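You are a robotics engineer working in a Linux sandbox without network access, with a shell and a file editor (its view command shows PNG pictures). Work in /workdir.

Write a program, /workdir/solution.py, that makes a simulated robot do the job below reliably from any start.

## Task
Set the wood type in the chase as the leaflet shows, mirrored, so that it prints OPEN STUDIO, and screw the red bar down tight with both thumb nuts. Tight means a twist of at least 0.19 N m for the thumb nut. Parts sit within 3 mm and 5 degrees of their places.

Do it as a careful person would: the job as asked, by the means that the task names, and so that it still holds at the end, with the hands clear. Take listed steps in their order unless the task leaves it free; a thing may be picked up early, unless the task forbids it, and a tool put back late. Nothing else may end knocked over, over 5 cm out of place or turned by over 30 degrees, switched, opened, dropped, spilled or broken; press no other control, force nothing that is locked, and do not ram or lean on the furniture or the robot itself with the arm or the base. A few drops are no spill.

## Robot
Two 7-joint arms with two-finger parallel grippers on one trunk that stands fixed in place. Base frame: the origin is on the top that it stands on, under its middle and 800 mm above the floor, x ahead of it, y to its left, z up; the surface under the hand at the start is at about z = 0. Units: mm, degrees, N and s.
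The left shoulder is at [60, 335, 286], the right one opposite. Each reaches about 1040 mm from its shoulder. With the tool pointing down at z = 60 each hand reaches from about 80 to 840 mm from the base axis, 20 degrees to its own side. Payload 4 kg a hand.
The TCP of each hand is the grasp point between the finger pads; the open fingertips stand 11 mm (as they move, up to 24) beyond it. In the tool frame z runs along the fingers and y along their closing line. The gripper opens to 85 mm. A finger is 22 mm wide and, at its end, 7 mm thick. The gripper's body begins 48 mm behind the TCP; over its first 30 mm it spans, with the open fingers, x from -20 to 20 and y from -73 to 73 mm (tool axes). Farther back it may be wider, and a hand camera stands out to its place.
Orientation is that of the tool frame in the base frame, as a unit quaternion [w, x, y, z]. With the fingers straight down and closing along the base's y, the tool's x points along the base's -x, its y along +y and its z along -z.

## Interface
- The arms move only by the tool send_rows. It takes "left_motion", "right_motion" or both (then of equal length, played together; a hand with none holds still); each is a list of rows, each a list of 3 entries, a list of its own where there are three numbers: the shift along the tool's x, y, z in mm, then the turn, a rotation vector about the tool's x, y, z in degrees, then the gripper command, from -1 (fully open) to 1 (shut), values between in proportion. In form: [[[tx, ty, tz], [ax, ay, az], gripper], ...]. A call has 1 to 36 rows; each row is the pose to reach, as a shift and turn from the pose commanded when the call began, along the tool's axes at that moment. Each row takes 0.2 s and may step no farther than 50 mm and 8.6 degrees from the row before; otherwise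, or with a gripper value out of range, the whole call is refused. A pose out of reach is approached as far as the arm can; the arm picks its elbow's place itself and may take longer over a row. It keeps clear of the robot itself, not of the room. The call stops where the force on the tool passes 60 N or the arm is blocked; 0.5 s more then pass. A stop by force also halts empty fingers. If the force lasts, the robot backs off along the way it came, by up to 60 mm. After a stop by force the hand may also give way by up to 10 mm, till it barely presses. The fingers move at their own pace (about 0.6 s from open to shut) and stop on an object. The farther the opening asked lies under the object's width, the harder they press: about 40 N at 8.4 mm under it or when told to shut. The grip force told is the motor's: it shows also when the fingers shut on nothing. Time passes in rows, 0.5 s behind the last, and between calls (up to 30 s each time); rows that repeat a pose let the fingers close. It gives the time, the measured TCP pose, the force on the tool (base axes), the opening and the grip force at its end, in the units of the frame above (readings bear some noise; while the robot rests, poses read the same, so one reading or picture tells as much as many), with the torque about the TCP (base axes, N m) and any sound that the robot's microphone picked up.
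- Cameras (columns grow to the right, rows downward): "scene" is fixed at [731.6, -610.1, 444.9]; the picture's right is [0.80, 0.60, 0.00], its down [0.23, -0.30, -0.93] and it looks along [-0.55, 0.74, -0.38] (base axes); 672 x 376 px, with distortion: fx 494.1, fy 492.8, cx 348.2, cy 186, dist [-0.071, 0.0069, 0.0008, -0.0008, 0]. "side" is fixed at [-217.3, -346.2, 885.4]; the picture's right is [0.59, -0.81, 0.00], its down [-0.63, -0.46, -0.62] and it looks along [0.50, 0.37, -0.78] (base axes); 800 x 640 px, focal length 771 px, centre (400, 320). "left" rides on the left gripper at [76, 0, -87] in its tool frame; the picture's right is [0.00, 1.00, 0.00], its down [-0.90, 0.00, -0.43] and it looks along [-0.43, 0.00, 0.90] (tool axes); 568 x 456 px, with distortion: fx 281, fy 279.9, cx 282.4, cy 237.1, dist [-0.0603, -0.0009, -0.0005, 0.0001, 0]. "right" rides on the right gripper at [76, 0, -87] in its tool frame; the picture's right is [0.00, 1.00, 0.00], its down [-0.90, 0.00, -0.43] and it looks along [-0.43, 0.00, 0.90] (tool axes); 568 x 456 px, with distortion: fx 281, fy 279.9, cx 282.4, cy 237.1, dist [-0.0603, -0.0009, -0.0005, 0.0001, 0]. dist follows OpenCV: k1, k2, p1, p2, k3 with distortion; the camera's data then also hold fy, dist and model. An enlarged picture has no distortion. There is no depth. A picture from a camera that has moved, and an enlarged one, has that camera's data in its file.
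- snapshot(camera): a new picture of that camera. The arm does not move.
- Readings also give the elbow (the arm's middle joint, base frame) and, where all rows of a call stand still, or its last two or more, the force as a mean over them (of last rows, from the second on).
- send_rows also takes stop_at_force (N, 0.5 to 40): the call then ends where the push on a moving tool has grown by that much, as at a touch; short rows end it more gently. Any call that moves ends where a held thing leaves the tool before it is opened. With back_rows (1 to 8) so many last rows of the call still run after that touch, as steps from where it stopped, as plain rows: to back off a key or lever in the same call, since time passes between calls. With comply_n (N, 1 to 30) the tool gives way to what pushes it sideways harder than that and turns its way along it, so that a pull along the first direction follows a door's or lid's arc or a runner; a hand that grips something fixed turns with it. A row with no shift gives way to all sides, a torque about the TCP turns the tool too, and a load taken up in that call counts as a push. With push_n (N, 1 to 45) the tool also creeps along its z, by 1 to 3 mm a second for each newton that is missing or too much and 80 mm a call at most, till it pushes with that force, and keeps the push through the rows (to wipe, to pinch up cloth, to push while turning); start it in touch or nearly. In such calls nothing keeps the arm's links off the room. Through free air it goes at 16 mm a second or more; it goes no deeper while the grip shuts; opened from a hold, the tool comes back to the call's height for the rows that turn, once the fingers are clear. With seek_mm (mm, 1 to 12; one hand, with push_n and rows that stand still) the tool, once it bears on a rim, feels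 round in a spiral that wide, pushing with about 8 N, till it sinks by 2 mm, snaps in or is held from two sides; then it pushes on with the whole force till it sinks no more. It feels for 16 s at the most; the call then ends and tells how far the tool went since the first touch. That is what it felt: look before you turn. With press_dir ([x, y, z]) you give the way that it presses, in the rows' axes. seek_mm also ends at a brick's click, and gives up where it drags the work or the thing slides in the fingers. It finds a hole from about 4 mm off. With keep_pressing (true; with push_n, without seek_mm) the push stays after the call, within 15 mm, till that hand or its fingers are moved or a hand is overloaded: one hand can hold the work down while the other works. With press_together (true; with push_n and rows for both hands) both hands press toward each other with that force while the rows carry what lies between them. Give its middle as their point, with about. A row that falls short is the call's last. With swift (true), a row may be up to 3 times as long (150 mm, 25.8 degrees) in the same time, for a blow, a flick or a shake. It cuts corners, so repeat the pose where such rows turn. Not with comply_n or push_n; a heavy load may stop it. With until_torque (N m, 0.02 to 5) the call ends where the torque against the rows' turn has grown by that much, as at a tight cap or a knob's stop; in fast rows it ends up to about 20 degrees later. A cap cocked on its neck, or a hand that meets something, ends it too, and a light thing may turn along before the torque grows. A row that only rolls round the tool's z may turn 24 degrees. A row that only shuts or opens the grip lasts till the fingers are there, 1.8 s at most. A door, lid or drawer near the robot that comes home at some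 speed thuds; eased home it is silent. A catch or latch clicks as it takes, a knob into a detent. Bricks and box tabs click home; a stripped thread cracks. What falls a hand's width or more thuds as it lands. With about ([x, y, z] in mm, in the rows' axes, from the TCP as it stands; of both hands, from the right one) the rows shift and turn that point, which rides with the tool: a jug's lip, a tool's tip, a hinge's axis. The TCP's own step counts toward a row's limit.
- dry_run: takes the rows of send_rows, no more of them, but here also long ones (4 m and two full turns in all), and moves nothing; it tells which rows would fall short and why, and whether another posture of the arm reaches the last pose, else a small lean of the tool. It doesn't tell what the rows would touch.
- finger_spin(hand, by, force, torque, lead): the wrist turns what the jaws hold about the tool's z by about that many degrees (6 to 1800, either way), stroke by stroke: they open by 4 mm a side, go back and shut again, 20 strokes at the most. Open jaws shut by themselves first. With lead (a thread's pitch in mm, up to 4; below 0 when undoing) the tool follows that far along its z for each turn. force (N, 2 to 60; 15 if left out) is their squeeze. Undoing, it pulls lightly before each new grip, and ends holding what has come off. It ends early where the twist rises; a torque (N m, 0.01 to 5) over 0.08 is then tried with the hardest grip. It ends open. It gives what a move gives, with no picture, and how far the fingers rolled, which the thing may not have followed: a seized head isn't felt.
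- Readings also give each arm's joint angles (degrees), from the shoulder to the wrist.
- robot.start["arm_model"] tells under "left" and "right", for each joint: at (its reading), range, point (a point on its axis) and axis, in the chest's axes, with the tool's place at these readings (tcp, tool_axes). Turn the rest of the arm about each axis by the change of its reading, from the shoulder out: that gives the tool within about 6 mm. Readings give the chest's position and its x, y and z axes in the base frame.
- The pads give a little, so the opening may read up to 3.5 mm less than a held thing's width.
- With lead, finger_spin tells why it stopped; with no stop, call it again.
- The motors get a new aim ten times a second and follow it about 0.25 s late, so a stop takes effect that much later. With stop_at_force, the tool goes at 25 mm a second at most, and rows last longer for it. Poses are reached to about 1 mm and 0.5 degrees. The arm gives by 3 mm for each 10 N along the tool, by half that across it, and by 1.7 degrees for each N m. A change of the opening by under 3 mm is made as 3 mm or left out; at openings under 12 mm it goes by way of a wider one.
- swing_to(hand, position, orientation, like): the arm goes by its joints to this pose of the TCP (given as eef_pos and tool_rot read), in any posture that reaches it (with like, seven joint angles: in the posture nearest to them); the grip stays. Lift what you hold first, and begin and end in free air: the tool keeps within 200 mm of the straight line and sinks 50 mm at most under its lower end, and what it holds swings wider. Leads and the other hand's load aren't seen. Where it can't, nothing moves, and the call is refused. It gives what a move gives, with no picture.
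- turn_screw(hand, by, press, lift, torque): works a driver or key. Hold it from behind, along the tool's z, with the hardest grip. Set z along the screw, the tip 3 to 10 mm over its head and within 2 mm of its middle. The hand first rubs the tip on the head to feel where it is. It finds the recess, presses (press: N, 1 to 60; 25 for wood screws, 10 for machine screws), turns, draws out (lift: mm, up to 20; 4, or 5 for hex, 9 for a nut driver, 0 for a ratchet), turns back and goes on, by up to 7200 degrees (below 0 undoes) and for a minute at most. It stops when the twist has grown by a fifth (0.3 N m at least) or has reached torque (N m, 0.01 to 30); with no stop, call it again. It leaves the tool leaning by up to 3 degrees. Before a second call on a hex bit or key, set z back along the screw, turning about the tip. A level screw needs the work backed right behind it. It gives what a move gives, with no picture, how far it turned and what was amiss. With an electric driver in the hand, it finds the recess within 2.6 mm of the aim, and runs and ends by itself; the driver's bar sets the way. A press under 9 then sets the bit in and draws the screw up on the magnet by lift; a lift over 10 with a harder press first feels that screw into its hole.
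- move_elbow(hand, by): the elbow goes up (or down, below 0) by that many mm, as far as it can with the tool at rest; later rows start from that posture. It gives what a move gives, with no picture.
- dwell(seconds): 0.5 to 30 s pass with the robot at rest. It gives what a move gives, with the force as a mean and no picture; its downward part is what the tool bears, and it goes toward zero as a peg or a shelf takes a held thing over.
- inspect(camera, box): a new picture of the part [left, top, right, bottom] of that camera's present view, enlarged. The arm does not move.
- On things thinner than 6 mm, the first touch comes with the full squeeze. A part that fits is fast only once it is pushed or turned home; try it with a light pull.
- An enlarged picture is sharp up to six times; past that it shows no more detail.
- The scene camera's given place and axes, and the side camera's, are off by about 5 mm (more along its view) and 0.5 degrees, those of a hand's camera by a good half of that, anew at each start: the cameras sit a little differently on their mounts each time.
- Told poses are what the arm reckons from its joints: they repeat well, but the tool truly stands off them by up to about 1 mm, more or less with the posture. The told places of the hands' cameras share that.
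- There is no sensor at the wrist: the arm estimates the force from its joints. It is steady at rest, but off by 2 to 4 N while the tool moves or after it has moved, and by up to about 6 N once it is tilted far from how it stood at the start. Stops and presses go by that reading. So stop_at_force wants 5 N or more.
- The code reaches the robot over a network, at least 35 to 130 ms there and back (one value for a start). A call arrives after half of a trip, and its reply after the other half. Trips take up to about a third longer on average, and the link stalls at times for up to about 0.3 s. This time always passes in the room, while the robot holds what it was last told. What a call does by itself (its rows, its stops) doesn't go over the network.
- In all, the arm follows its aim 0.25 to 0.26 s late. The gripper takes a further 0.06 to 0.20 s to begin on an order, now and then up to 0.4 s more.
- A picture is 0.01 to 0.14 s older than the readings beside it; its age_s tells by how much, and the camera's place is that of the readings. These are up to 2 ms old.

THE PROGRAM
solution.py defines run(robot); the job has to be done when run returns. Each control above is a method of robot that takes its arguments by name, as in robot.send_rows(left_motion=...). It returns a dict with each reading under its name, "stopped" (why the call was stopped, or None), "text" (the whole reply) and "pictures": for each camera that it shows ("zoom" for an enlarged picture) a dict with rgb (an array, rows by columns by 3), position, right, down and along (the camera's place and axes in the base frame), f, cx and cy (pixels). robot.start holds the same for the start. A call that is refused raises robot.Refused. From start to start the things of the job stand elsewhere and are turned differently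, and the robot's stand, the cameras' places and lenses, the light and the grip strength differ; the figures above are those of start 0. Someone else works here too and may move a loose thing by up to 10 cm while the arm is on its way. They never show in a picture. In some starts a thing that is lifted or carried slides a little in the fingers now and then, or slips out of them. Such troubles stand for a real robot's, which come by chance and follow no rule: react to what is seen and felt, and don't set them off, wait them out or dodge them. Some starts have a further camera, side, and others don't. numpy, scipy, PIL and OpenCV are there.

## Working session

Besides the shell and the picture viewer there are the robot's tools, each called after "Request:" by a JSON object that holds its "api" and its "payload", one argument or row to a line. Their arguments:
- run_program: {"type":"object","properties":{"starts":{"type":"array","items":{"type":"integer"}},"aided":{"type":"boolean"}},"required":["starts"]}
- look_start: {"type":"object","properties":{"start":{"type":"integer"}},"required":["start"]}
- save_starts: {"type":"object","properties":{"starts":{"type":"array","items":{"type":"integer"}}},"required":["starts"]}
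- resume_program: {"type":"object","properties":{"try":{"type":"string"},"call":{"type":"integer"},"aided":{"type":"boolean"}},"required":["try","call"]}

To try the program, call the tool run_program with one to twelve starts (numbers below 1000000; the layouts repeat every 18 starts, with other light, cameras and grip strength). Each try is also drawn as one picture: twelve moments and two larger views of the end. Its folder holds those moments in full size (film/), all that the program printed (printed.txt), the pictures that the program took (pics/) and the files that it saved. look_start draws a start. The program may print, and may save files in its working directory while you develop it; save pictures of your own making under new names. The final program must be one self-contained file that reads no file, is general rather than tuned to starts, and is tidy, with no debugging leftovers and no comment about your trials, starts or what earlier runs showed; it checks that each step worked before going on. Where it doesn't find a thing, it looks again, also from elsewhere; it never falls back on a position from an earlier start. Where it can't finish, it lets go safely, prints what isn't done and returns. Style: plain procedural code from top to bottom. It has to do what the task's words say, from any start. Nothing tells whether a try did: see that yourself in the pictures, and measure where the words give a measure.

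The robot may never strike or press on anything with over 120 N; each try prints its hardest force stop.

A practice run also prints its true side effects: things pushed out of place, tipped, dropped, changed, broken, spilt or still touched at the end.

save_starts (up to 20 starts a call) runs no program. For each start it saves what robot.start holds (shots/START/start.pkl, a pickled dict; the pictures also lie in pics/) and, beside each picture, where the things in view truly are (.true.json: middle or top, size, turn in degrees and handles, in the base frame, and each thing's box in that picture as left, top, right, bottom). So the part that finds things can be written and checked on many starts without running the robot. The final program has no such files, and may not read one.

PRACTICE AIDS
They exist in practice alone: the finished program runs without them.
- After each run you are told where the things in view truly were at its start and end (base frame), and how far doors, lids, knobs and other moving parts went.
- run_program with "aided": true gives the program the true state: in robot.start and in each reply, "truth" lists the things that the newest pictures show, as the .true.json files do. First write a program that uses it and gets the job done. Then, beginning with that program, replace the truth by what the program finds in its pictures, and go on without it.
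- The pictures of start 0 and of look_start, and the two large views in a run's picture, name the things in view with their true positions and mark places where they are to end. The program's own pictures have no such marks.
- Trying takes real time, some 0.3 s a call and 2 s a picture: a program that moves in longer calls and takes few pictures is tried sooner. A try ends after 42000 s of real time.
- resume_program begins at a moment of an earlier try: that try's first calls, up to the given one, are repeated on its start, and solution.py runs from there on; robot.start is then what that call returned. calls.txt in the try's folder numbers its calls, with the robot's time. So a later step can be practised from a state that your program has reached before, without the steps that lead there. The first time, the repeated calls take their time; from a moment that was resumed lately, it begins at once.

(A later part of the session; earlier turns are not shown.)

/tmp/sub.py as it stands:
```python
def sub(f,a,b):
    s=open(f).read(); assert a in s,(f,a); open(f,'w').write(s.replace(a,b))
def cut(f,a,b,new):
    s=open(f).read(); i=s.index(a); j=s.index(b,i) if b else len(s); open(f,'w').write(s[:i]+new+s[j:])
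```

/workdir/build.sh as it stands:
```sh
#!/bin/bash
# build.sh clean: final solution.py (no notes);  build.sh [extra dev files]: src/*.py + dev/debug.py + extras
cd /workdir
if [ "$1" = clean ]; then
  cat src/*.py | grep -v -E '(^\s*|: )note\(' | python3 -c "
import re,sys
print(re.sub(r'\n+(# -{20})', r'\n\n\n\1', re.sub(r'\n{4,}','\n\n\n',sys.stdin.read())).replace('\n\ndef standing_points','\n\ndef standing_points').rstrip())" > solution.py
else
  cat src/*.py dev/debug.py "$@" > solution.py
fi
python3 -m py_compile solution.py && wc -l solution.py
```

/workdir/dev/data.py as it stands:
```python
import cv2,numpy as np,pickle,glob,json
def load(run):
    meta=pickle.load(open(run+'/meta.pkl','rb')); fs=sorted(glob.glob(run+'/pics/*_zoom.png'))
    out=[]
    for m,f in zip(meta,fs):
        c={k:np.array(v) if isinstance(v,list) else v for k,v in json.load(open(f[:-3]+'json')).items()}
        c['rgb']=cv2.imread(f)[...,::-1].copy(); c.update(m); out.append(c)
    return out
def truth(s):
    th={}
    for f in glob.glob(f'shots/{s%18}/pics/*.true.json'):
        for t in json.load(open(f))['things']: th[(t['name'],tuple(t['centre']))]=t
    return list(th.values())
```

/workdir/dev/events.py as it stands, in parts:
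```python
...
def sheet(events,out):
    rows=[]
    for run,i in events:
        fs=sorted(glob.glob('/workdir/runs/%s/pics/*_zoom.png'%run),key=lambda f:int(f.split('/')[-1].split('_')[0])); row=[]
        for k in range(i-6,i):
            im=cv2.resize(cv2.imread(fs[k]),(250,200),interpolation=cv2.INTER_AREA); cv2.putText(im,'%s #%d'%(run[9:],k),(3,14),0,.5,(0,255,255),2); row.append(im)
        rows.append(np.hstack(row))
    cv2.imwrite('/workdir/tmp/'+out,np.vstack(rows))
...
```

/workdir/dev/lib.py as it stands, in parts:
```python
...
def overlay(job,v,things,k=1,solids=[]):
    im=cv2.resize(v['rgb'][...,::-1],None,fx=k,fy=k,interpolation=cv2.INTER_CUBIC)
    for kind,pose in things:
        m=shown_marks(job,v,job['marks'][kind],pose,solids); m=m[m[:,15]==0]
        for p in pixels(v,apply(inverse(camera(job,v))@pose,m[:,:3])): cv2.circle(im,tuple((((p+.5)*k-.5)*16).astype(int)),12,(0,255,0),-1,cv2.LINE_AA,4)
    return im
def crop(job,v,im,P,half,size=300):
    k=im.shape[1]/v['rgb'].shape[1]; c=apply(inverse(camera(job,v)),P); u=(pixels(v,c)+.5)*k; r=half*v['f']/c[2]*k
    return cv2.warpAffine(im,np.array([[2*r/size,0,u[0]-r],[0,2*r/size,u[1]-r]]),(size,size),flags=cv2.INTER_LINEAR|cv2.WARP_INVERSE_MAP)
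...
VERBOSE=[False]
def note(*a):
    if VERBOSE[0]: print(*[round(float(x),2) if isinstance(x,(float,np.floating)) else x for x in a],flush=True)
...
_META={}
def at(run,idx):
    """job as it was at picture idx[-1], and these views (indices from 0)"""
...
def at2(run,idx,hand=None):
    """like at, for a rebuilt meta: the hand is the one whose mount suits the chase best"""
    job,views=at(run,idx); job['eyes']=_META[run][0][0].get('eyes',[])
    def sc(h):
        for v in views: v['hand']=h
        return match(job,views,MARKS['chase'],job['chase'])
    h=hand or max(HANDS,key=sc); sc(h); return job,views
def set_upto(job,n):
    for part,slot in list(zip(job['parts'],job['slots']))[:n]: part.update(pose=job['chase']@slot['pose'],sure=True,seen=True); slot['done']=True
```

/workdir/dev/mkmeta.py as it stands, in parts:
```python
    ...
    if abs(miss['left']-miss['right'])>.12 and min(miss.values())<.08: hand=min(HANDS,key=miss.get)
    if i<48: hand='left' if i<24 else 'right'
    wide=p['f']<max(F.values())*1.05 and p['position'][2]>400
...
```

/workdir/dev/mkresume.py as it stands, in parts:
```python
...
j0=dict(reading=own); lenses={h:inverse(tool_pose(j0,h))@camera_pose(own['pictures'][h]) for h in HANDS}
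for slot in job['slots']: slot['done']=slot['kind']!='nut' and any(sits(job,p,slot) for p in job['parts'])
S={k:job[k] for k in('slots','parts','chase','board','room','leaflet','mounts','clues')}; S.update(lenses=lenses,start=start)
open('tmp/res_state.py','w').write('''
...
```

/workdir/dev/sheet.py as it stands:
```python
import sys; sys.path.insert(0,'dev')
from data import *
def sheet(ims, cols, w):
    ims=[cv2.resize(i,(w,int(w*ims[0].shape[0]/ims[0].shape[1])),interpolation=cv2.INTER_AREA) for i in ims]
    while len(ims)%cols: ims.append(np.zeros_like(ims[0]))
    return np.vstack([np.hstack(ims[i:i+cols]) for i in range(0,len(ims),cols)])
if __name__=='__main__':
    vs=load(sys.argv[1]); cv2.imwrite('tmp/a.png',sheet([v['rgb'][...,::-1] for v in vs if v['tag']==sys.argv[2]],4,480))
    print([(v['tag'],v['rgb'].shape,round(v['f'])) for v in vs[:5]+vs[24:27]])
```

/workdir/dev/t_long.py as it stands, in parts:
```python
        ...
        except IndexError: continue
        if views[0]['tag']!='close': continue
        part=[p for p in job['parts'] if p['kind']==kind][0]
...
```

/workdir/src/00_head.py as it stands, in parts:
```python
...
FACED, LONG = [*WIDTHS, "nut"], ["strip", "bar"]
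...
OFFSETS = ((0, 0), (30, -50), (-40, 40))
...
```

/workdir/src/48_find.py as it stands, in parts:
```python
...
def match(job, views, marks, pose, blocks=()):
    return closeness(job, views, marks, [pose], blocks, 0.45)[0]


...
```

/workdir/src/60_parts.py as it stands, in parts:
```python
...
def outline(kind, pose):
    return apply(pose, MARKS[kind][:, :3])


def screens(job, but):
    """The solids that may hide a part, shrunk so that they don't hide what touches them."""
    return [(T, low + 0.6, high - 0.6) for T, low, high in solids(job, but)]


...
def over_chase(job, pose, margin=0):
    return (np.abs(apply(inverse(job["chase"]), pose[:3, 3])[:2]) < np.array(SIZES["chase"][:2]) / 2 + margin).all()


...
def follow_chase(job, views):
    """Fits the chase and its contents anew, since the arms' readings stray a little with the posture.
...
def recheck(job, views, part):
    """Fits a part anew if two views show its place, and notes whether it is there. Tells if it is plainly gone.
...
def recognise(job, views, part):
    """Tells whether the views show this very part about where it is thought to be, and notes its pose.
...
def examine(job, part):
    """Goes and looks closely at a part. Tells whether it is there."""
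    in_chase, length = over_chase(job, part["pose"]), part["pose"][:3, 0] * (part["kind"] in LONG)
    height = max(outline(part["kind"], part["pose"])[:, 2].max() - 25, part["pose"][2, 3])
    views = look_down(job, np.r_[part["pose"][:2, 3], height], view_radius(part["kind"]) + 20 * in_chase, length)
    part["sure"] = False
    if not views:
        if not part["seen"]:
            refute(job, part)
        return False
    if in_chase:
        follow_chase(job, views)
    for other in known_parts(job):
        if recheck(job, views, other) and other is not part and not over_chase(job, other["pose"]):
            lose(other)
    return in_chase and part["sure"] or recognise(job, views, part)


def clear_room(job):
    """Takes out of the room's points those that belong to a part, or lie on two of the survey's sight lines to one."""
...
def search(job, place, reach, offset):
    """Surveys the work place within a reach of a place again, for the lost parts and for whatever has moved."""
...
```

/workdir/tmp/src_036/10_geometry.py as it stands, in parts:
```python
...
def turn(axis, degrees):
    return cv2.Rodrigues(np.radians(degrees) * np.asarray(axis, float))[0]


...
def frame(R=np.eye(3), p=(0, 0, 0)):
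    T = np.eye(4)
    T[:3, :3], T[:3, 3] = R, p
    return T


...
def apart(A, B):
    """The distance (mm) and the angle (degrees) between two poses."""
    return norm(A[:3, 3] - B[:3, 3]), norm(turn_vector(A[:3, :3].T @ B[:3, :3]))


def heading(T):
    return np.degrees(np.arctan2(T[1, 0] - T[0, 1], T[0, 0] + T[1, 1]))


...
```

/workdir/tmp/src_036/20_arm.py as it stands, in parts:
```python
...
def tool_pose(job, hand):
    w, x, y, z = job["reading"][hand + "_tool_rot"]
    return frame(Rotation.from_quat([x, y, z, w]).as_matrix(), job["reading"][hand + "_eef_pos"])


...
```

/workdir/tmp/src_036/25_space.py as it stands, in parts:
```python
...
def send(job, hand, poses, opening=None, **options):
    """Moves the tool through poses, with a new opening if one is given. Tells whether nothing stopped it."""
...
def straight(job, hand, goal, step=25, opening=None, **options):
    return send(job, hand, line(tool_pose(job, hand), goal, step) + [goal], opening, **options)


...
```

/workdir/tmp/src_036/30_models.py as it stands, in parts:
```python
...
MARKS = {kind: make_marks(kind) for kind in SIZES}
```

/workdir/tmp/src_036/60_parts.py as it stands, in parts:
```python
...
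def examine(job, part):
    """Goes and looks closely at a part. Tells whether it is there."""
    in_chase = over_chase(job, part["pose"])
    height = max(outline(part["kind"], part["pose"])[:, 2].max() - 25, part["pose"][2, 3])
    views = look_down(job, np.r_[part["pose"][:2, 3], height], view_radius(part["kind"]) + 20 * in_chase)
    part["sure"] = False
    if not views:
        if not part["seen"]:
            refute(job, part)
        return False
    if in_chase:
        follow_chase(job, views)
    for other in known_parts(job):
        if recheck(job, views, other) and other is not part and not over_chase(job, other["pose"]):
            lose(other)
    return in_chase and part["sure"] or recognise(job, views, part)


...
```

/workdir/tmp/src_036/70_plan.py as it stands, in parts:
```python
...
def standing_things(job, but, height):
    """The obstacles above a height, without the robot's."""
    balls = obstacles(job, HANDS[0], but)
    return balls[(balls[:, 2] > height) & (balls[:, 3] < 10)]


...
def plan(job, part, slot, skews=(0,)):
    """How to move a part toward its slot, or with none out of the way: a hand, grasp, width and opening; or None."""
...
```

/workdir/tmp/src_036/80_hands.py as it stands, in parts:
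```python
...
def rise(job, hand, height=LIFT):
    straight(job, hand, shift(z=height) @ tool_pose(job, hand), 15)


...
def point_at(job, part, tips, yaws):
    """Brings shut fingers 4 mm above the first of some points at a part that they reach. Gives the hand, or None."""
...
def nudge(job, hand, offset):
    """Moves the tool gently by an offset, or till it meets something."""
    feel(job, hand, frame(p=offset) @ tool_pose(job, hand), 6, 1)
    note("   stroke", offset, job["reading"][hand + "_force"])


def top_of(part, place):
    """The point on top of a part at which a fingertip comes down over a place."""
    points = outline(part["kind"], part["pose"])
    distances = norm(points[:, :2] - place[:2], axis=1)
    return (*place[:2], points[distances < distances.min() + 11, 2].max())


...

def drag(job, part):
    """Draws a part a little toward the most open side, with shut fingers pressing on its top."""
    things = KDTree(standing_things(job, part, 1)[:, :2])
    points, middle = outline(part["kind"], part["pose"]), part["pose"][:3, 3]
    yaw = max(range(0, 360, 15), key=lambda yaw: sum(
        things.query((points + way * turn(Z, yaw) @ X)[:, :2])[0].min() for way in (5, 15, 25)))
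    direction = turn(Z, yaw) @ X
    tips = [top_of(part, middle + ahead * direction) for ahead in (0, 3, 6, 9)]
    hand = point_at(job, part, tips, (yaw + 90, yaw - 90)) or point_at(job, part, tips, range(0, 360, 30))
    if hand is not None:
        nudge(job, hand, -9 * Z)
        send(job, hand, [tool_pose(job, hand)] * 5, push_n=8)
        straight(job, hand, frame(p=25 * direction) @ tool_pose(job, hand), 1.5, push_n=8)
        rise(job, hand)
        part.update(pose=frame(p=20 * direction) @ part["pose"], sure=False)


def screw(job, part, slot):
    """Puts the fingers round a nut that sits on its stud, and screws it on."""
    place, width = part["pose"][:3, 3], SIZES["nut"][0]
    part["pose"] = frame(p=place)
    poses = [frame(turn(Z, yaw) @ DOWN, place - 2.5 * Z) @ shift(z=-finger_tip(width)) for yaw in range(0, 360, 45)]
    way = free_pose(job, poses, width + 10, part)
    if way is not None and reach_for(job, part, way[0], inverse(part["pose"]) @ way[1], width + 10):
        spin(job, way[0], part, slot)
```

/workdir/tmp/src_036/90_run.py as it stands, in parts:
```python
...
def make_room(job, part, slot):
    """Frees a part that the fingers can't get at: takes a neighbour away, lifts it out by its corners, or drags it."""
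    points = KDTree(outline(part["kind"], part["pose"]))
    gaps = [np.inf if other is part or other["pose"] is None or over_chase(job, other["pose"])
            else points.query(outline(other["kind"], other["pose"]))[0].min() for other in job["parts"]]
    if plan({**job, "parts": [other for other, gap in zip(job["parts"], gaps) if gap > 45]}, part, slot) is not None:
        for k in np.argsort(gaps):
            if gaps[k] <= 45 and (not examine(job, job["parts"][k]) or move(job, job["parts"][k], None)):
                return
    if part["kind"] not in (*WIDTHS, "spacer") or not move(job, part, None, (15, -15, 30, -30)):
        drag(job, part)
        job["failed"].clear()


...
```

```bash
cd /workdir && sed -i "s/if views\[0\]\['tag'\]!='close': continue/if views[0]['told'][2,3]>400: continue/" dev/t_long.py && (python3 dev/t_long.py 0 > tmp/o1.txt 2>&1 & python3 dev/t_long.py 1 > tmp/o2.txt 2>&1; wait); cat tmp/o1.txt tmp/o2.txt | python3 -c "
import sys
for l in sys.stdin:
    h,_,r=l.partition(' '); print(h,'|'.join(x for x in r.strip().split('|') if ('c' in x.split('>')[0] or '!' in x)))"
```

```text
029_start43  s100c 0.91>0.91 0.0/0 | s102cp 0.95>0.95 0.2/0 | b146c 0.89>0.89 0.0/0
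029_start46  s123c 0.89>0.89 0.0/0 | s125cp 0.83>0.83 2.4/90 | b167c 0.90>0.90 0.0/0
029_start48  s103c 0.93>0.93 0.0/0 | s105cp 0.92>0.92 0.3/0 | b173c 0.74>0.70 6.5/4!
030_start51  s174c 0.92>0.92 0.0/0 | s176c 0.89>0.89 0.5/0 | b232cp 0.93>0.93 0.0/0 | s327c 0.86>0.86 0.0/0
030_start53  s129c 0.92>0.92 0.0/0 | s131cp 0.86>0.86 0.0/0 | b181cp 0.92>0.92 0.0/0 | s202c 0.84>0.84 0.0/0
030_start58  s145c 0.91>0.91 0.0/0 | s147cp 0.81>0.81 0.0/0 | s263c 0.87>0.87 0.2/0 | s437c 0.83>0.83 0.1/0 | b453c 0.88>0.88 0.0/0
031_start56  s97c 0.93>0.93 0.0/0 | s99cp 0.95>0.95 0.0/0 | b143c 0.92>0.92 0.0/0
031_start62  s102c 0.89>0.89 0.0/0 | s104cp 0.85>0.85 0.1/0 | b154c 0.88>0.88 0.0/0 | b225c 0.91>0.91 0.0/0
031_start76  s105c 0.92>0.92 0.0/0 | s107cp 0.87>0.87 0.0/0 | s145c 0.81>0.81 0.0/0 | b159c 0.90>0.90 0.0/0
034_start60  s320c 0.91>0.91 0.0/0 | s322cp 0.93>0.93 0.1/0 | b366c 0.91>0.91 0.0/0
034_start94 
035_start69  s104c 0.89>0.89 0.0/0 | s106c 0.83>0.83 0.0/0 | b181 0.79>0.75 20.0/7! | b183 0.62>0.58 20.0/0! | b223cp 0.90>0.90 0.0/0 | s257c 0.82>0.82 0.0/0
029_start45  s102c 0.89>0.89 0.0/0 | s104cp 0.79>0.79 0.0/0 | b338c 0.91>0.91 0.0/0 | s372c 0.86>0.86 0.0/0
029_start47  s101c 0.90>0.90 0.0/0 | s103cp 0.87>0.87 0.0/0 | b153c 0.90>0.90 0.0/0
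029_start49  s129c 0.91>0.91 0.0/0 | s131cp 0.82>0.82 0.0/0 | b175c 0.87>0.87 0.0/0
030_start52  s103c 0.92>0.92 0.0/0 | s105cp 0.89>0.89 0.0/0 | b151c 0.90>0.90 0.0/0 | b188c 0.90>0.90 0.0/0
030_start54  s135c 0.92>0.92 0.0/0 | s137cp 0.86>0.86 0.0/0
030_start68  s97c 0.91>0.91 0.0/0 | s99cp 0.90>0.90 0.0/0 | b323c 0.87>0.87 0.0/0
031_start57  s121 0.62>0.62 lost! | s159c 0.92>0.92 0.0/0 | s161cp 0.86>0.86 0.0/0 | b207c 0.90>0.90 0.0/0
031_start72  s109c 0.92>0.92 0.0/0 | s111cp 0.91>0.91 0.8/0 | b285cp 0.92>0.92 0.0/0 | b315cp 0.93>0.93 0.0/0
031_start86  s97c 0.92>0.92 0.0/0 | s99cp 0.91>0.91 0.6/0 | s101cp 0.95>0.95 0.0/0 | b182c 0.83>0.83 0.0/0 | b214c 0.83>0.83 0.0/0
034_start69  s104c 0.89>0.89 0.0/0 | s106c 0.83>0.79 0.0/0 | b233cp 0.89>0.89 0.0/0 | s290c 0.81>0.81 0.0/0 | b294cp 0.93>0.93 0.0/0
035_start68  s97c 0.90>0.90 0.0/0 | s99cp 0.89>0.89 0.0/0 | b143c 0.91>0.91 0.0/0
035_start94  s134c 0.89>0.89 0.0/0 | s136cp 0.78>0.78 0.0/0 | s569c 0.89>0.89 0.0/0
```

```bash
cd /workdir; grep -A8 "#173\] bar step" runs/029_start48/log.txt | cut -c1-150; grep -A5 "#121\] strip step" runs/031_start57/log.txt | cut -c1-150
cat > dev/x.py <<'E'
exec(open('/workdir/dev/lib.py').read())
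VERBOSE[0]=True; ims=[]
def go_(job,views,part):
    t=time.time()
    if over_chase(job,part['pose']): follow_chase(job,views)
    part['sure']=False; recheck(job,views,part); recognise(job,views,part)
    print('  ->',None if part['pose'] is None else (part['pose'][:3,3],part['pose'][2,:3],heading(part['pose']).round()),round(time.time()-t))
    if part['pose'] is not None: ims.append(crop(job,views[0],overlay(job,views[0],[(part['kind'],part['pose'])],2),part['pose'][:3,3],100,300))
for run,n,k in (('runs/029_start48',173,13),('runs/031_start57',121,6)):
    job,views=at(run,[n,n+1]); print(run); go_(job,views,job['parts'][k])
run='runs/036_start78'
for i,h,g in ((321,'right',(250,70,20,90)),(323,'left',(250,100,20,90)),(355,'left',(235,110,20,60)),(360,'right',0),(360,'left',0),(362,'right',0),(396,'right',0)):
    job,views=at2(run,[i,i+1],h); set_upto(job,14); part=job['parts'][13]; print(i,h,match(job,views,MARKS['chase'],job['chase']))
    if g: part.update(pose=frame(turn(Z,g[3]),g[:3]),seen=False)
    go_(job,views,part)
run='runs/036_start94'
for i,h,g in ((215,'right',frame(turn(Y,90),(430,-40,93.5))),(307,'right',frame(p=(450,-38,15))),(307,'left',frame(p=(450,-38,15)))):
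    job,views=at2(run,[i,i+1],h); set_upto(job,6); part=job['parts'][6]; part.update(pose=g,seen=i==215); print(i,h); go_(job,views,part)
cv2.imwrite('tmp/a.png',sheet(ims,5,300))
E
python3 dev/x.py | grep -v "chase \[" | cut -c1-150
```

```text
[1007 #173] bar step 2 [253.41 101.78  16.69]
[1010 #175]    chase [-0.08  0.13 -0.93 -0.05]
[1010 #175]    recheck O 0.83 True [-0.8  -0.05  0.25 -0.09  2.02 -0.33]
[1010 #175]    misfit [-0.15 -0.96  0.  ] 0.6
[1010 #175] nut step 1 [ 330.61 -173.39   15.5 ]
[1020 #177]    recognise nut as nut 0.91 0.91 [0. 0. 0. 0. 0. 0.] 0
[1020 #177]    plan nut final 0.0 20
[1024 #178]    reach nut right 0.9 [-0.16 -0.04] 42
[1037 #178]    gripped 26 25.2 [-1.9, -0.5, -0.8]
[681 #121] strip step 2 [370.69 100.31  17.66]
[686 #123]    recheck strip 2 [0.62 0.6 ] [-0.09 -0.18 -1.79 -1.27 -0.23 -0.64]
[686 #123]    recognise strip as strip 0.74 0.6 [ 23.85  -0.33  -1.83  -0.69   0.38 179.37] 0
[686 #123] strip step 3 None
[714 #155]    refound [ 1.04  0.21  0.    0.    0.   -0.02]
[714 #155]    recheck T 3 [0.74 0.7 ] [ 0.33  0.12  0.6   0.01  1.12 -0.37]
runs/029_start48
   recheck bar 2 [0.6 0.7] [-3.58 -1.49  1.91  0.21  0.72 -0.1 ]
   recheck bar 2 [0.6 0.7] [-3.58 -1.49  1.91  0.21  0.72 -0.1 ]
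   recognise bar as bar 0.88 0.74 [ 0.12 -0.47  6.19  1.    4.33 -0.86] 4
  -> (array([252.85, 101.85,  22.88]), array([-0.07,  0.02,  1.  ]), np.float64(-91.0)) 1
runs/031_start57
   recheck strip 2 [0.62 0.6 ] [-0.09 -0.18 -1.79 -1.27 -0.23 -0.64]
   recheck strip 2 [0.62 0.6 ] [-0.09 -0.18 -1.79 -1.27 -0.23 -0.64]
   recognise strip as strip 0.9 0.66 [50.53 -0.61 -1.6  -0.24 -0.44 -0.62] 0
  -> (array([370.23,  49.73,  17.  ]), array([-0.,  0.,  1.]), np.float64(-90.0)) 1
321 right 0.50579613
   recheck bar 2 [0.5  0.45] [ 0.21 -0.34 -0.15  0.01 -0.62  0.61]
   recheck bar 2 [0.5  0.45] [ 0.21 -0.34 -0.15  0.01 -0.62  0.61]
   recognise bar as bar 0.92 0.5 [  27.06   -1.72   16.7    -8.3    11.54 -177.08] 9
  -> (array([252.56,  96.1 ,  36.7 ]), array([ 0.09, -0.13,  0.99]), np.float64(-88.0)) 1
323 left 0.21066475
   recheck bar 2 [0.46 0.46] [ 0.38  0.39  0.19  0.08  0.45 -0.08]
   recheck bar 2 [0.46 0.46] [ 0.38  0.39  0.19  0.08  0.45 -0.08]
   recognise bar as bar 0.9 0.46 [  19.86    9.46   13.52  -15.88   -0.66 -177.58] 10
  -> (array([244.55, 121.38,  33.52]), array([0.18, 0.  , 0.98]), np.float64(-88.0)) 1
355 left 0.1834656
   recheck bar 2 [0.41 0.44] [ 0.42 -5.91  0.25 -0.18  0.3  -0.45]
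   recheck bar 2 [0.41 0.44] [ 0.42 -5.91  0.25 -0.18  0.3  -0.45]
   recognise bar as bar 0.91 0.44 [ 16.08 -14.13  17.32   7.55  27.22 176.18] 18
  -> (array([259.17, 117.75,  37.32]), array([0.08, 0.3 , 0.95]), np.float64(-121.0)) 1
360 right 0.46640638
   recheck bar 2 [0.61 0.55] [ 0.91  0.18  1.9   0.61 -0.07  0.04]
   recheck bar 2 [0.61 0.55] [ 0.91  0.18  1.9   0.61 -0.07  0.04]
   recognise bar as bar 0.84 0.65 [  -0.49    3.68   13.4     0.05  -57.56 -170.41] 37
  -> (array([255.5 ,  49.78,  29.9 ]), array([0.  , 0.61, 0.8 ]), np.float64(90.0)) 1
360 left 0.4041422
   recheck bar 2 [0.54 0.52] [-0.64  0.23  0.24 -0.06  0.02  0.14]
   recheck bar 2 [0.54 0.52] [-0.64  0.23  0.24 -0.06  0.02  0.14]
   recognise bar as bar 0.83 0.58 [  -3.01    0.21   21.05    0.2   -58.96 -169.97] 38
  -> (array([252.83,  56.31,  37.55]), array([-0.  ,  0.62,  0.79]), np.float64(90.0)) 1
362 right 0.48336792
   recheck bar 2 [0.65 0.61] [ 0.08  0.24  2.84 -0.48 -0.02 -0.01]
   recheck bar 2 [0.65 0.61] [ 0.08  0.24  2.84 -0.48 -0.02 -0.01]
   recognise bar as bar 0.84 0.69 [ -0.79   3.71  14.05  -0.27  57.29 170.6 ] 37
  -> (array([255.37,  49.73,  30.55]), array([-0. ,  0.6,  0.8]), np.float64(90.0)) 3
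396 right 0.54063606
   recheck bar 2 [0.49 0.52] [ 5.25  5.69 -2.53 -1.52 -0.04 -0.08]
   recheck bar 2 [0.49 0.52] [ 5.25  5.69 -2.53 -1.52 -0.04 -0.08]
   recognise bar as bar 0.8 0.56 [ -0.71   3.61  13.64  -0.05  57.76 170.32] 37
  -> (array([255.06,  49.39,  30.14]), array([-0.  ,  0.61,  0.79]), np.float64(90.0)) 2
215 right
   recheck strip 2 [0.75 0.72] [ 0.2   0.56 -0.11  0.82  0.12 -0.17]
   recheck strip 2 [0.75 0.72] [ 0.2   0.56 -0.11  0.82  0.12 -0.17]
   recognise strip as strip 0.79 0.79 [ 0.2   0.56 -0.11  0.82  0.12 -0.17] 90
  -> (array([429.63, -39.15,  93.5 ]), array([ 1., -0., -0.]), np.float64(1.0)) 1
307 right
   recheck strip 2 [0.56 0.65] [ 2.99 -2.27  0.12 -0.83  0.11 -0.17]
   recheck strip 2 [0.56 0.65] [ 2.99 -2.27  0.12 -0.83  0.11 -0.17]
   recognise strip as strip 0.83 0.65 [ 16.28  -1.83  33.53 -35.56   1.9  176.31] 23
  -> (array([466.28, -39.83,  48.53]), array([-0.39,  0.02,  0.92]), np.float64(180.0)) 0
307 left
   recheck strip 2 [0.68 0.62] [-0.   -0.67  0.11 -0.5   0.09 -0.29]
   recheck strip 2 [0.68 0.62] [-0.   -0.67  0.11 -0.5   0.09 -0.29]
   recognise strip as strip 0.83 0.68 [ 16.97  -0.22  35.02  -1.62 -22.67  -0.15] 23
  -> (array([466.97, -38.22,  50.02]), array([ 0.39, -0.03,  0.92]), np.float64(-0.0)) 1
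```

View /workdir/tmp/a.png

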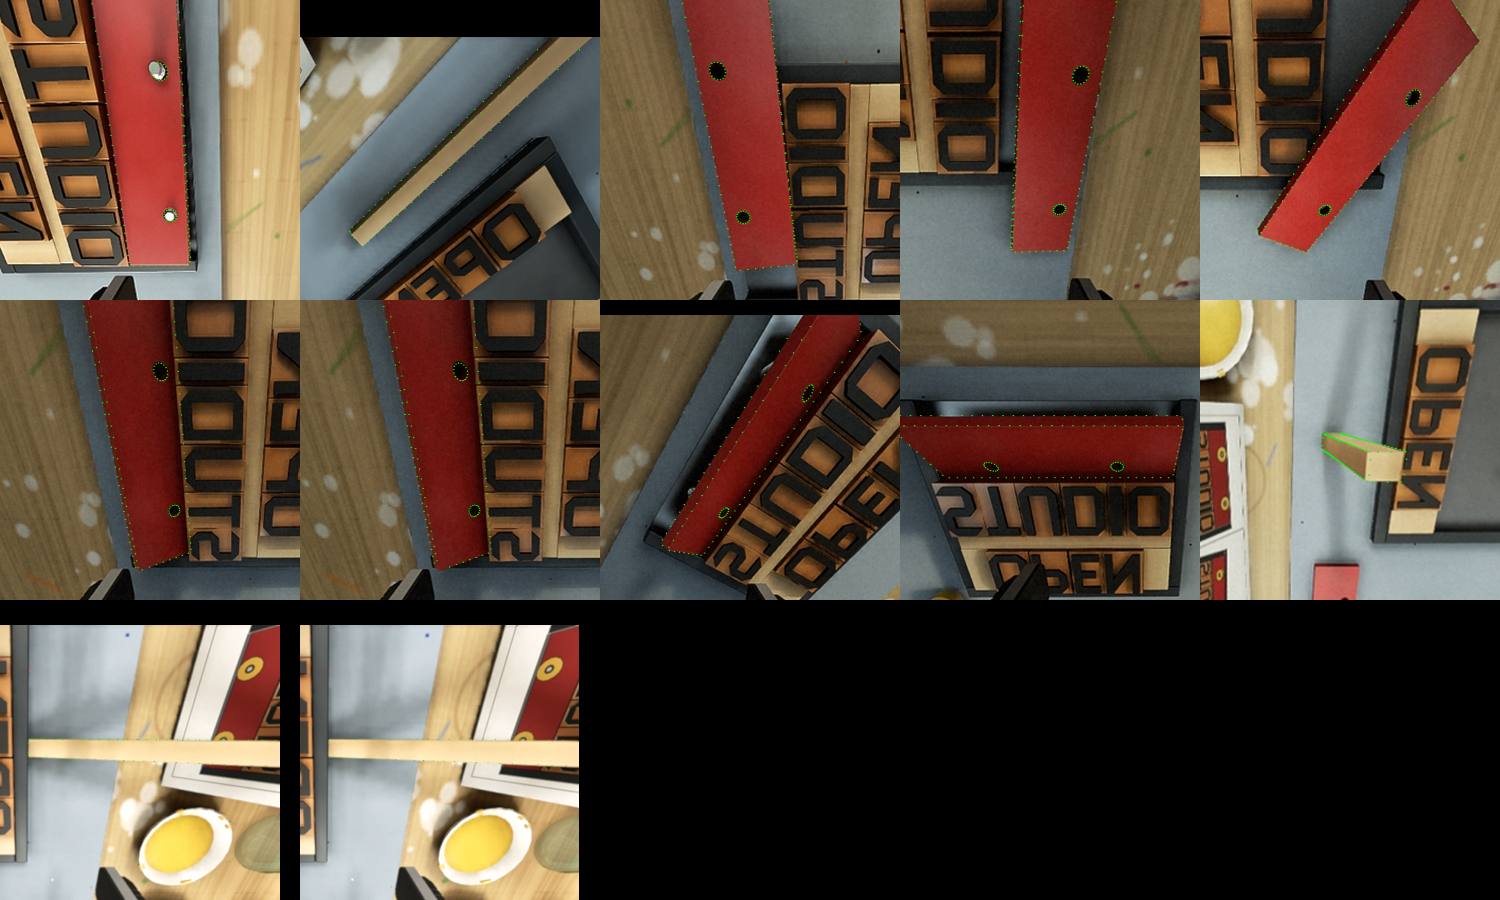

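```bash
cd /workdir && cat > dev/x.py <<'E'
exec(open('/workdir/dev/lib.py').read())
def case(run,i,h,n,k,g):
    VERBOSE[0]=False
    job,views=at2(run,[i,i+1],h); set_upto(job,n); part=job['parts'][k]
    part.update(pose=job['chase']@job['slots'][k]['pose'] if g is None else g,seen=g is None,sure=False)
    if over_chase(job,part['pose']): follow_chase(job,views)
    recognise(job,views,part); VERBOSE[0]=True; t=time.time(); clear_room(job)
    way=plan(job,part,job['slots'][k]); print(run,i,way and (way[0],(part['pose']@way[1])[:3,2],way[2:]),round(time.time()-t))
    pickle.dump((job['parts'],job['chase']),open('tmp/case_%s_%d.pkl'%(run[-2:],i),'wb'))
    things = KDTree(standing_things(job, part, 1)[:, :2]); points=outline(part['kind'],part['pose'])
    print('  drag old',max(range(0, 360, 15), key=lambda yaw: sum(things.query((points + way * turn(Z, yaw) @ X)[:, :2])[0].min() for way in (5, 15, 25))),
      'new',max(range(0, 360, 15), key=lambda yaw: sum(-np.exp(-things.query((points + way * turn(Z, yaw) @ X)[:, :2])[0]/10).mean() for way in (5, 15, 25))))
case('runs/036_start78',362,'right',13,13,None)
case('runs/036_start78',323,'left',13,13,frame(turn(Z,90),(250,100,20)))
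case('runs/036_start78',355,'left',13,13,frame(turn(Z,60),(235,110,20)))
case('runs/036_start94',307,'right',6,6,frame(p=(450,-38,15)))
case('runs/036_start94',157,'right',6,6,frame(turn(Z,90),(310,-50,20)))
case('runs/036_start94',209,'right',6,6,frame(turn(Z,90),(310,-50,20)))
case('runs/036_start94',215,'right',6,6,frame(turn(Y,90),(430,-40,93.5)))
E
python3 dev/x.py | cut -c1-170
```

```text
runs/036_start78 362 None 5
  drag old 255 new 135
   plan bar final 0.0 1
runs/036_start78 323 ('right', array([ 0.01, -0.18, -0.98]), (np.float64(46.0), np.float64(54.0))) 0
  drag old 60 new 105
   plan bar final 0.0 2
runs/036_start78 355 ('right', array([ 0.22, -0.23, -0.95]), (np.float64(46.0), np.float64(62.0))) 0
  drag old 120 new 90
   plan strip final 0.0 4
runs/036_start94 307 ('right', array([ 0.39, -0.02, -0.92]), (np.float64(13.0), np.float64(29.0))) 0
  drag old 270 new 285
runs/036_start94 157 None 4
  drag old 270 new 195
runs/036_start94 209 None 4
  drag old 75 new 165Traceback (most recent call last):
  File "/workdir/dev/x.py", line 19, in <module>
    case('runs/036_start94',215,'right',6,6,frame(turn(Y,90),(430,-40,93.5)))
    ~~~~^^^^^^^^^^^^^^^^^^^^^^^^^^^^^^^^^^^^^^^^^^^^^^^^^^^^^^^^^^^^^^^^^^^^^
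  File "/workdir/dev/x.py", line 8, in case
    way=plan(job,part,job['slots'][k]); print(run,i,way and (way[0],(part['pose']@way[1])[:3,2],way[2:]),round(time.time()-t))
  File "/workdir/src/70_plan.py", line 158, in plan
    ways = [(cost, hand, grasp, width) for cost, grasp, width in grasps(kind, pose, skews) for hand in HANDS
                                                                 ~~~~~~^^^^^^^^^^^^^^^^^^^
  File "/workdir/src/70_plan.py", line 17, in grasps
    size, down, ways = SIZES[kind], -pose[2, :3], []
                                     ~~~~^^^^^^^
TypeError: 'NoneType' object is not subscriptable
```

```bash
cd /workdir && python3 - <<'E'
import sys; sys.path.insert(0,'dev')
from sub import *
f='src/80_hands.py'
sub(f,'''    """Draws a part a little toward the most open side, with shut fingers pressing on its top."""''','''    """Draws a part a little toward the most open side, a long one broadside, with shut fingers pressing on its top."""''')
sub(f,'''    yaw = max(range(0, 360, 15), key=lambda yaw: sum(
        things.query((points + way * turn(Z, yaw) @ X)[:, :2])[0].min() for way in (5, 15, 25)))
''','''    yaws = [yaw for yaw in range(0, 360, 15) if abs(turn(Z, yaw) @ X @ long_axis(part)) < 0.15]
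    yaw = min(yaws, key=lambda yaw: sum(
        np.exp(-things.query((points + way * turn(Z, yaw) @ X)[:, :2])[0] / 10).mean() for way in (5, 15, 25)))
''')
f='src/60_parts.py'
sub(f,'''    in_chase, length = over_chase(job, part["pose"]), part["pose"][:3, 0] * (part["kind"] in LONG)
''','''    in_chase = over_chase(job, part["pose"])
''')
sub(f,'20 * in_chase, length)','20 * in_chase, long_axis(part))')
sub(f,'''def screens(job''','''def long_axis(part):
    """The direction of a long part's length; zero for the others."""
    return part["pose"][:3, 0] * (part["kind"] in LONG)


def screens(job''')
f='dev/mkresume.py'
sub(f,"S.update(lenses=lenses,start=start)","S.update(lenses=lenses,start=start,eyes=_META[run][0][0].get('eyes',[]))")
sub(f,"for slot in job['slots']: slot['done']","exec(sys.argv[4] if len(sys.argv)>4 else '')\nfor slot in job['slots']: slot['done']")
E
python3 dev/mkresume.py runs/036_start78 360 '' "
set_upto(job,14); job['parts'][13]['sure']=False
print([(p['kind'],p['pose'] is not None and p['pose'][:3,3]) for p in job['parts'][13:]])"
```

```text
2071 solution.py
[('bar', array([250.96,  50.08,  16.5 ])), ('nut', array([334.79, 327.54,  15.5 ])), ('nut', array([ 547.79, -515.09,   14.1 ]))]
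```

```bash
cd /workdir && sed -i "s/    if i<48: hand='left' if i<24 else 'right'/    hand='left' if i<24 or int(sys.argv[3])<=i<int(sys.argv[2]) else 'right'/; /^print(''.join/d" dev/mkmeta.py && python3 dev/mkmeta.py runs/036_start78 57 53 | tail -3 && python3 dev/mkresume.py runs/036_start78 360 '' "
set_upto(job,14); job['parts'][13]['sure']=False
print([(p['kind'],p['pose'] is not None and p['pose'][:3,3]) for p in job['parts'][13:]])"
```

```text
calibrate right 28 [1.37 3.15 3.44 0.27 0.22 0.22] 0.11
calibrate left 32 [ 2.68 -3.03 -8.47  0.03 -0.42  0.01] 0.2
[304.59  50.13  12.     0.     0.     0.09]
2071 solution.py
[('bar', array([250.99,  50.05,  16.5 ])), ('nut', array([332.57, 324.45,  15.5 ])), ('nut', array([400.18, -76.42,  15.5 ]))]
```

Request:
{"api": "resume_program", "payload": {
  "try": "036_start78",
  "call": 1094
}}

```text
start 78: the program ran to its end; ended at 5385 s after 1972 calls; force stops 0; side effects: none; picture: runs/038_start78/film.png
truly, at the start (base frame, mm): blank spacer middle [475.0, -179.0, 14.0], turned -114.0 degrees; letter o block middle [265.0, 262.0, 21.0], turned -69.0 degrees; letter p block middle [348.0, -107.0, 21.0], turned -146.0 degrees; letter e block middle [283.0, 184.0, 21.0], turned 178.0 degrees; letter n block middle [415.0, -160.0, 21.0], turned -90.0 degrees; blank spacer middle [250.0, -277.0, 12.0], turned -66.0 degrees; letter s block middle [190.0, -167.0, 17.0], turned -64.0 degrees; letter t block middle [350.0, 239.0, 21.0], turned -118.0 degrees; letter u block middle [398.0, -222.0, 21.0], turned -60.0 degrees; letter d block middle [262.0, -157.0, 21.0], turned 19.0 degrees; letter i block middle [331.0, 196.0, 21.0], turned -90.0 degrees; letter o block middle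 [247.0, 324.0, 21.0], turned -90.0 degrees; spacing strip middle [435.0, 50.0, 17.0], turned -90.0 degrees; red foot bar middle [417.0, 262.0, 14.0], turned -90.0 degrees; thumb nut middle [331.0, 324.0, 16.0], turned -90.0 degrees; thumb nut middle [399.0, -75.0, 16.0], turned 83.0 degrees
truly, at the end (base frame, mm): blank spacer middle [208.0, -25.0, 20.0], turned -90.0 degrees; letter o block middle [208.0, 4.0, 24.0], turned -90.0 degrees; letter p block middle [208.0, 36.0, 24.0], turned -90.0 degrees; letter e block middle [209.0, 65.0, 24.0], turned -90.0 degrees; letter n block middle [209.0, 95.0, 24.0], turned -90.0 degrees; blank spacer middle [208.0, 123.0, 20.0], turned -90.0 degrees; letter s block middle [153.0, -21.0, 20.0], turned -90.0 degrees; letter t block middle [153.0, 7.0, 20.0], turned -90.0 degrees; letter u block middle [153.0, 37.0, 20.0], turned -90.0 degrees; letter d block middle [150.0, 68.0, 20.0], turned -90.0 degrees; letter i block middle [153.0, 91.0, 20.0], turned -91.0 degrees; letter o block middle [153.0, 117.0, 20.0], turned -90.0 degrees; spacing strip middle [181.0, 49.0, 18.0], turned 90.0 degrees; red foot bar middle [109.0, 49.0, 24.0], turned 90.0 degrees; thumb nut middle [331.0, 324.0, 16.0], turned -90.0 degrees; thumb nut middle [399.0, -76.0, 16.0], turned 83.0 degrees
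```

```bash
cd /workdir; ls -d runs/03[6-9]*; head -60 runs/038_start78/log.txt | cut -c1-170
```

```text
runs/036_start108
runs/036_start112
runs/036_start74
runs/036_start78
runs/036_start87
runs/036_start94
runs/038_start78
[1612 #0] bar step 1 [250.99  50.05  16.5 ]
[1615 #2]    chase [ 0.77 -0.89  0.01 -0.03]
[1615 #2]    recheck bar 2 [0.59 0.54] [-0.3   0.11  1.93  0.78  0.01  0.02]
[1615 #2]    recheck bar 2 [0.59 0.54] [-0.3   0.11  1.93  0.78  0.01  0.02]
[1615 #2]    recognise bar as bar 0.83 0.63 [  -0.66    3.63   13.56   -0.07  -57.57 -170.39] 37
[1615 #2]    misfit [ 3.63  0.66 13.56] 179.86
[1642 #2]    stroke [-0. -0. -9.] [-0.4, -0.9, 2.5]
[1650 #2] bar step 2 [235.4   49.85  30.06]
[1653 #4]    chase [-4.63  0.69  0.01 -0.03]
[1653 #4]    recheck spacer 2 [0.45 0.7 ] [ 0.44 -6.08 -0.8  -0.   -0.05  0.09]
[1653 #4]    recheck O 2 [0.33 0.43] [ 0.03 -4.77  0.35  0.6  -0.06 -0.4 ]
[1653 #4]    recheck N 2 [0.43 0.46] [ 0.19 -5.25  0.36 -0.22 -0.25  0.01]
[1653 #4]    recheck E 2 [0.5  0.46] [-0.01 -0.25  0.72  0.15 -0.1   0.12]
[1653 #4]    recheck P 2 [0.48 0.44] [-0.24  0.55  0.37 -0.43  0.73  0.06]
[1653 #4]    recheck S 2 [0.44 0.41] [-0.34 -0.35  0.36  0.05 -0.   -0.11]
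[1653 #4]    recheck T 2 [0.53 0.52] [-0.45 -0.62  0.86  0.5  -0.06  0.04]
[1653 #4]    recheck I 2 [0.54 0.62] [ 0.04 -5.16 -0.47 -0.37  0.05 -0.32]
[1653 #4]    recheck D 2 [0.47 0.49] [-0.1  -5.37 -0.17  0.3   0.04 -0.04]
[1653 #4]    recheck U 2 [0.46 0.53] [-0.17 -4.93 -0.89 -0.34  0.63  0.28]
[1653 #4]    recheck bar 2 [0.53 0.8 ] [-0.62 -3.44  2.46 -0.04 -0.23 -0.19]
[1653 #4]    misfit [-12.14   0.07  13.43] 179.89
[1679 #4]    stroke [-0. -0. -9.] [-2.0, -1.1, 2.1]
[1686 #4] spacer step 1 [348.73 -24.06  20.  ]
[1690 #6]    chase [-4.96  0.99 -0.24 -0.03]
[1690 #6]    recheck spacer 2 [0.23 0.25] [ 0.87 -4.73  0.04 -0.07 -0.07 -0.16]
[1690 #6]    recheck O 2 [0.23 0.21] [ 0.54  0.43  0.2  -0.08 -0.13  0.41]
[1690 #6]    recheck S 2 [0.36 0.34] [0.04 0.   0.07 0.22 0.01 0.02]
[1690 #6]    recheck T 2 [0.39 0.4 ] [-0.89  5.14 -0.22  0.34  0.42  0.29]
[1690 #6]    recheck spacer 2 [0.23 0.25] [ 0.87 -4.73  0.04 -0.07 -0.07 -0.16]
[1690 #6]    recognise spacer as spacer 0.76 0.29 [  2.75 -32.3   14.15 101.88 -53.93 -88.34] 98
[1690 #6]    misfit [-31.85  -2.72  14.15] 95.99
[1690 #6]    plan spacer staged 2.65 2
[1706 #7]    reach spacer right 0.51 [-9.27  2.66] 24.0
[1719 #7]    gripped 16.0 0.0 [0.9, -0.3, -0.6]
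[1722 #7] spacer step 2 [302.16 -23.14  34.15]
[1726 #9]    chase [-2.15 -0.43 -0.37 -0.02]
[1726 #9]    recheck spacer 2 [0.52 0.56] [-1.04  0.64 -2.32 -0.43  0.11  0.16]
[1726 #9]    recheck O 2 [0.21 0.17] [ 0.07  0.49  0.25 -0.1   0.02  0.17]
[1726 #9]    recheck N 2 [0.2  0.23] [ 0.55 -5.05  0.46  0.12  0.06  0.15]
[1726 #9]    recheck E 2 [0.19 0.23] [ 1.17 -5.59  0.46 -0.19 -0.03 -0.23]
[1726 #9]    recheck P 2 [0.18 0.26] [ 0.65 -4.67 -0.15  0.15  0.27  0.  ]
[1726 #9]    recheck strip 2 [0.2  0.21] [ 4.58  4.7  -0.   -0.04 -0.15 -0.12]
[1726 #9]    recheck S 2 [0.46 0.42] [-0.08  0.28  0.55 -0.26 -0.03 -0.05]
[1726 #9]    recheck T 2 [0.39 0.4 ] [ 0.39 -4.95  1.04 -0.08 -0.84 -0.49]
[1726 #9]    recheck I 2 [0.38 0.4 ] [-0.75 -4.78 -0.21 -0.16  0.12  0.02]
[1726 #9]    recheck D 2 [0.33 0.34] [ 1.32  1.06 -0.39 -0.09 -0.25 -0.18]
[1726 #9]    recheck U 2 [0.38 0.34] [ 0.23  0.01 -0.34 -0.32 -0.64 -0.29]
[1726 #9]    recheck spacer 2 [0.52 0.56] [-1.04  0.64 -2.32 -0.43  0.11  0.16]
[1726 #9]    recognise spacer as spacer 0.87 0.6 [   0.81  -16.62   -1.47  -85.61  -46.32 -100.88] 0
[1726 #9] spacer step 3 None
[1759 #41]    refound [-28.44  -0.14   0.     0.     0.    -0.63]
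[1759 #41]    found spacer 0.86 [310.41 -23.52  20.  ] 0
[1759 #41] spacer step 4 [310.41 -23.52  20.  ]
[1779 #43]    chase [-0.71  0.27 -1.   -0.13]
[1779 #43]    recheck U 2 [0.78 0.87] [-0.32 -1.24  1.55 -0.58  0.44  0.32]
[1779 #43] N step 1 [312.47  96.45  23.5 ]
[1790 #45]    chase [ 1.03 -1.28  1.26 -0.08]
[1790 #45] bar step 3 [186.87  49.97  29.93]
[1794 #47]    chase [-0.07 -0.3   1.67  0.09]
[1794 #47]    recheck bar 2 [0.35 0.34] [-0.22 -0.53 -0.23 -0.06  0.6   0.1 ]
```

View /workdir/runs/038_start78/film.png

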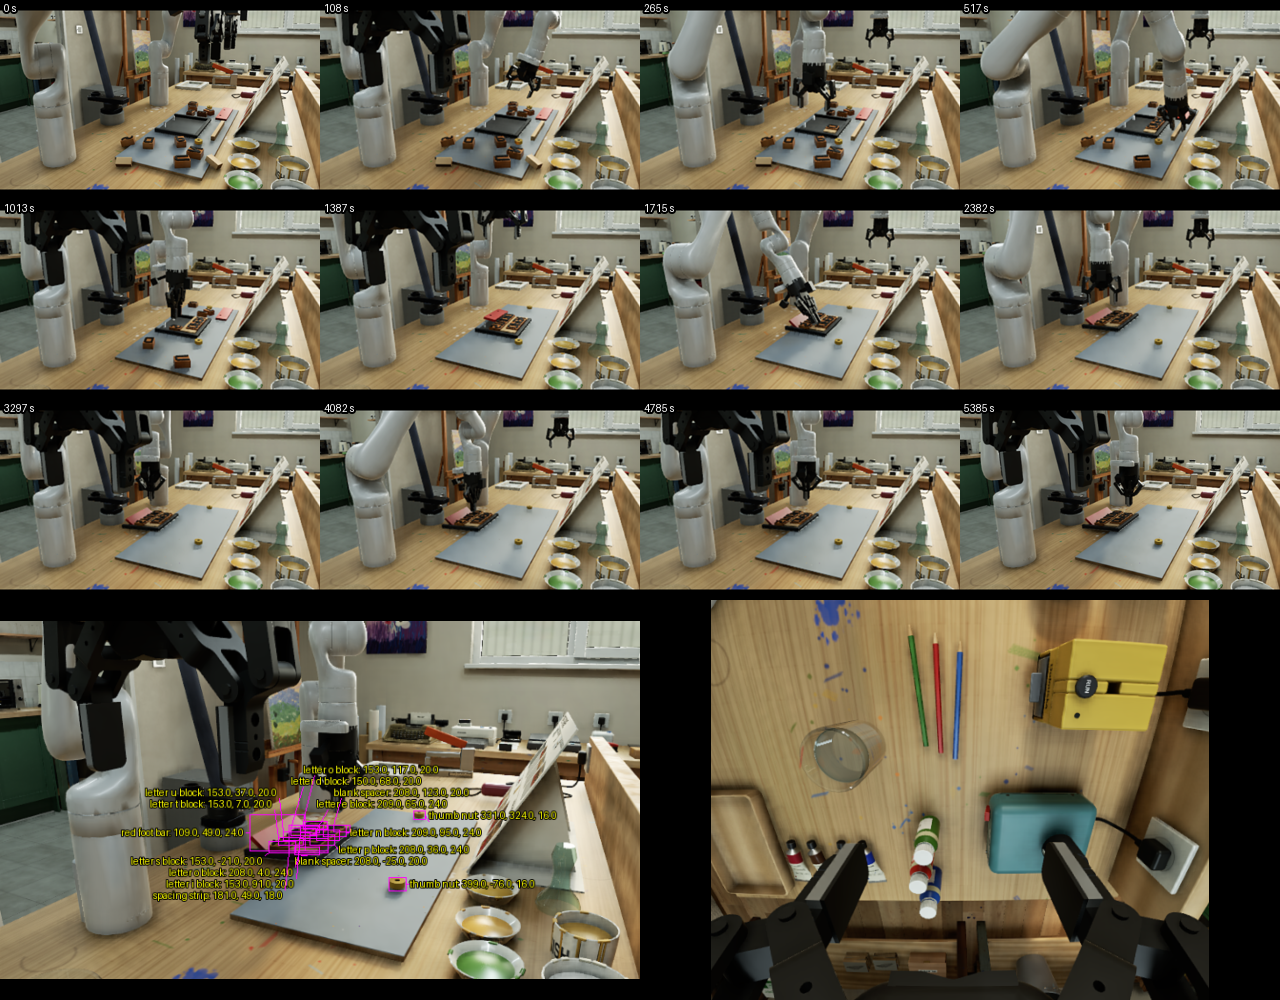

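```bash
cd /workdir && python3 - <<'E'
import sys; sys.path.insert(0,'dev')
from sub import *
f='src/80_hands.py'
cut(f,'def drag(','def screw(','''def drag(job, part):
    """Draws a part a little toward the most open side, with shut fingers pressing on its top.

    A long part goes broadside. The bar is drawn by a raised edge that leads, so as to tip over what it leans on.
    """
    things = KDTree(standing_things(job, part, 1)[:, :2])
    points, middle = outline(part["kind"], part["pose"]), part["pose"][:3, 3]
    yaws = [yaw for yaw in range(0, 360, 15) if abs(turn(Z, yaw) @ X @ long_axis(part)) < 0.15]
    yaw = min(yaws, key=lambda yaw: sum(
        np.exp(-things.query((points + way * turn(Z, yaw) @ X)[:, :2])[0] / 10).mean() for way in (5, 15, 25)))
    direction, in_chase = turn(Z, yaw) @ X, over_chase(job, part["pose"])
    raised = part["kind"] == "bar" and part["pose"][:3, 2] @ direction < -0.3
    lead = raised * (points[points[:, 2].argmax()] - middle) @ direction
    tips = [top_of(part, middle + (lead + ahead) * direction) for ahead in (0, 3, 6, 9)]
    hand = point_at(job, part, tips, (yaw + 90, yaw - 90)) or point_at(job, part, tips, range(0, 360, 30))
    if hand is not None:
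        nudge(job, hand, -9 * Z)
        send(job, hand, [tool_pose(job, hand)] * 5, push_n=8)
        straight(job, hand, frame(p=25 * direction) @ tool_pose(job, hand), 1.5, push_n=8)
        note("   dragged", yaw, lead, tool_pose(job, hand)[:3, 3], job["reading"][hand + "_force"])
        rise(job, hand)
        part.update(pose=frame(p=20 * direction) @ part["pose"], sure=False)
        if in_chase:
            search(job, job["chase"][:3, 3], 60, OFFSETS[0])


''')
f='src/90_run.py'
sub(f,'''    """Frees a part that the fingers can't get at: takes a neighbour away, lifts it out by its corners, or drags it."""
''','''    """Frees a part that the fingers can't get at: takes a neighbour away, lifts it out by its corners, or drags it.

    There is no more dragging in the chase once that has gone along.
    """
''')
sub(f,'''        drag(job, part)
        job["failed"].clear()''','''        if not over_chase(job, part["pose"]) or apart(job["chase"], job["board"])[0] < 20:
            drag(job, part)
        job["failed"].clear()''')
E
python3 dev/mkresume.py runs/036_start78 360 'job["slots"][13]["steps"] = 27; job["slots"][14]["steps"] = 32' "set_upto(job,14); job['parts'][13]['sure']=False"
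```

```text
2083 solution.py
```

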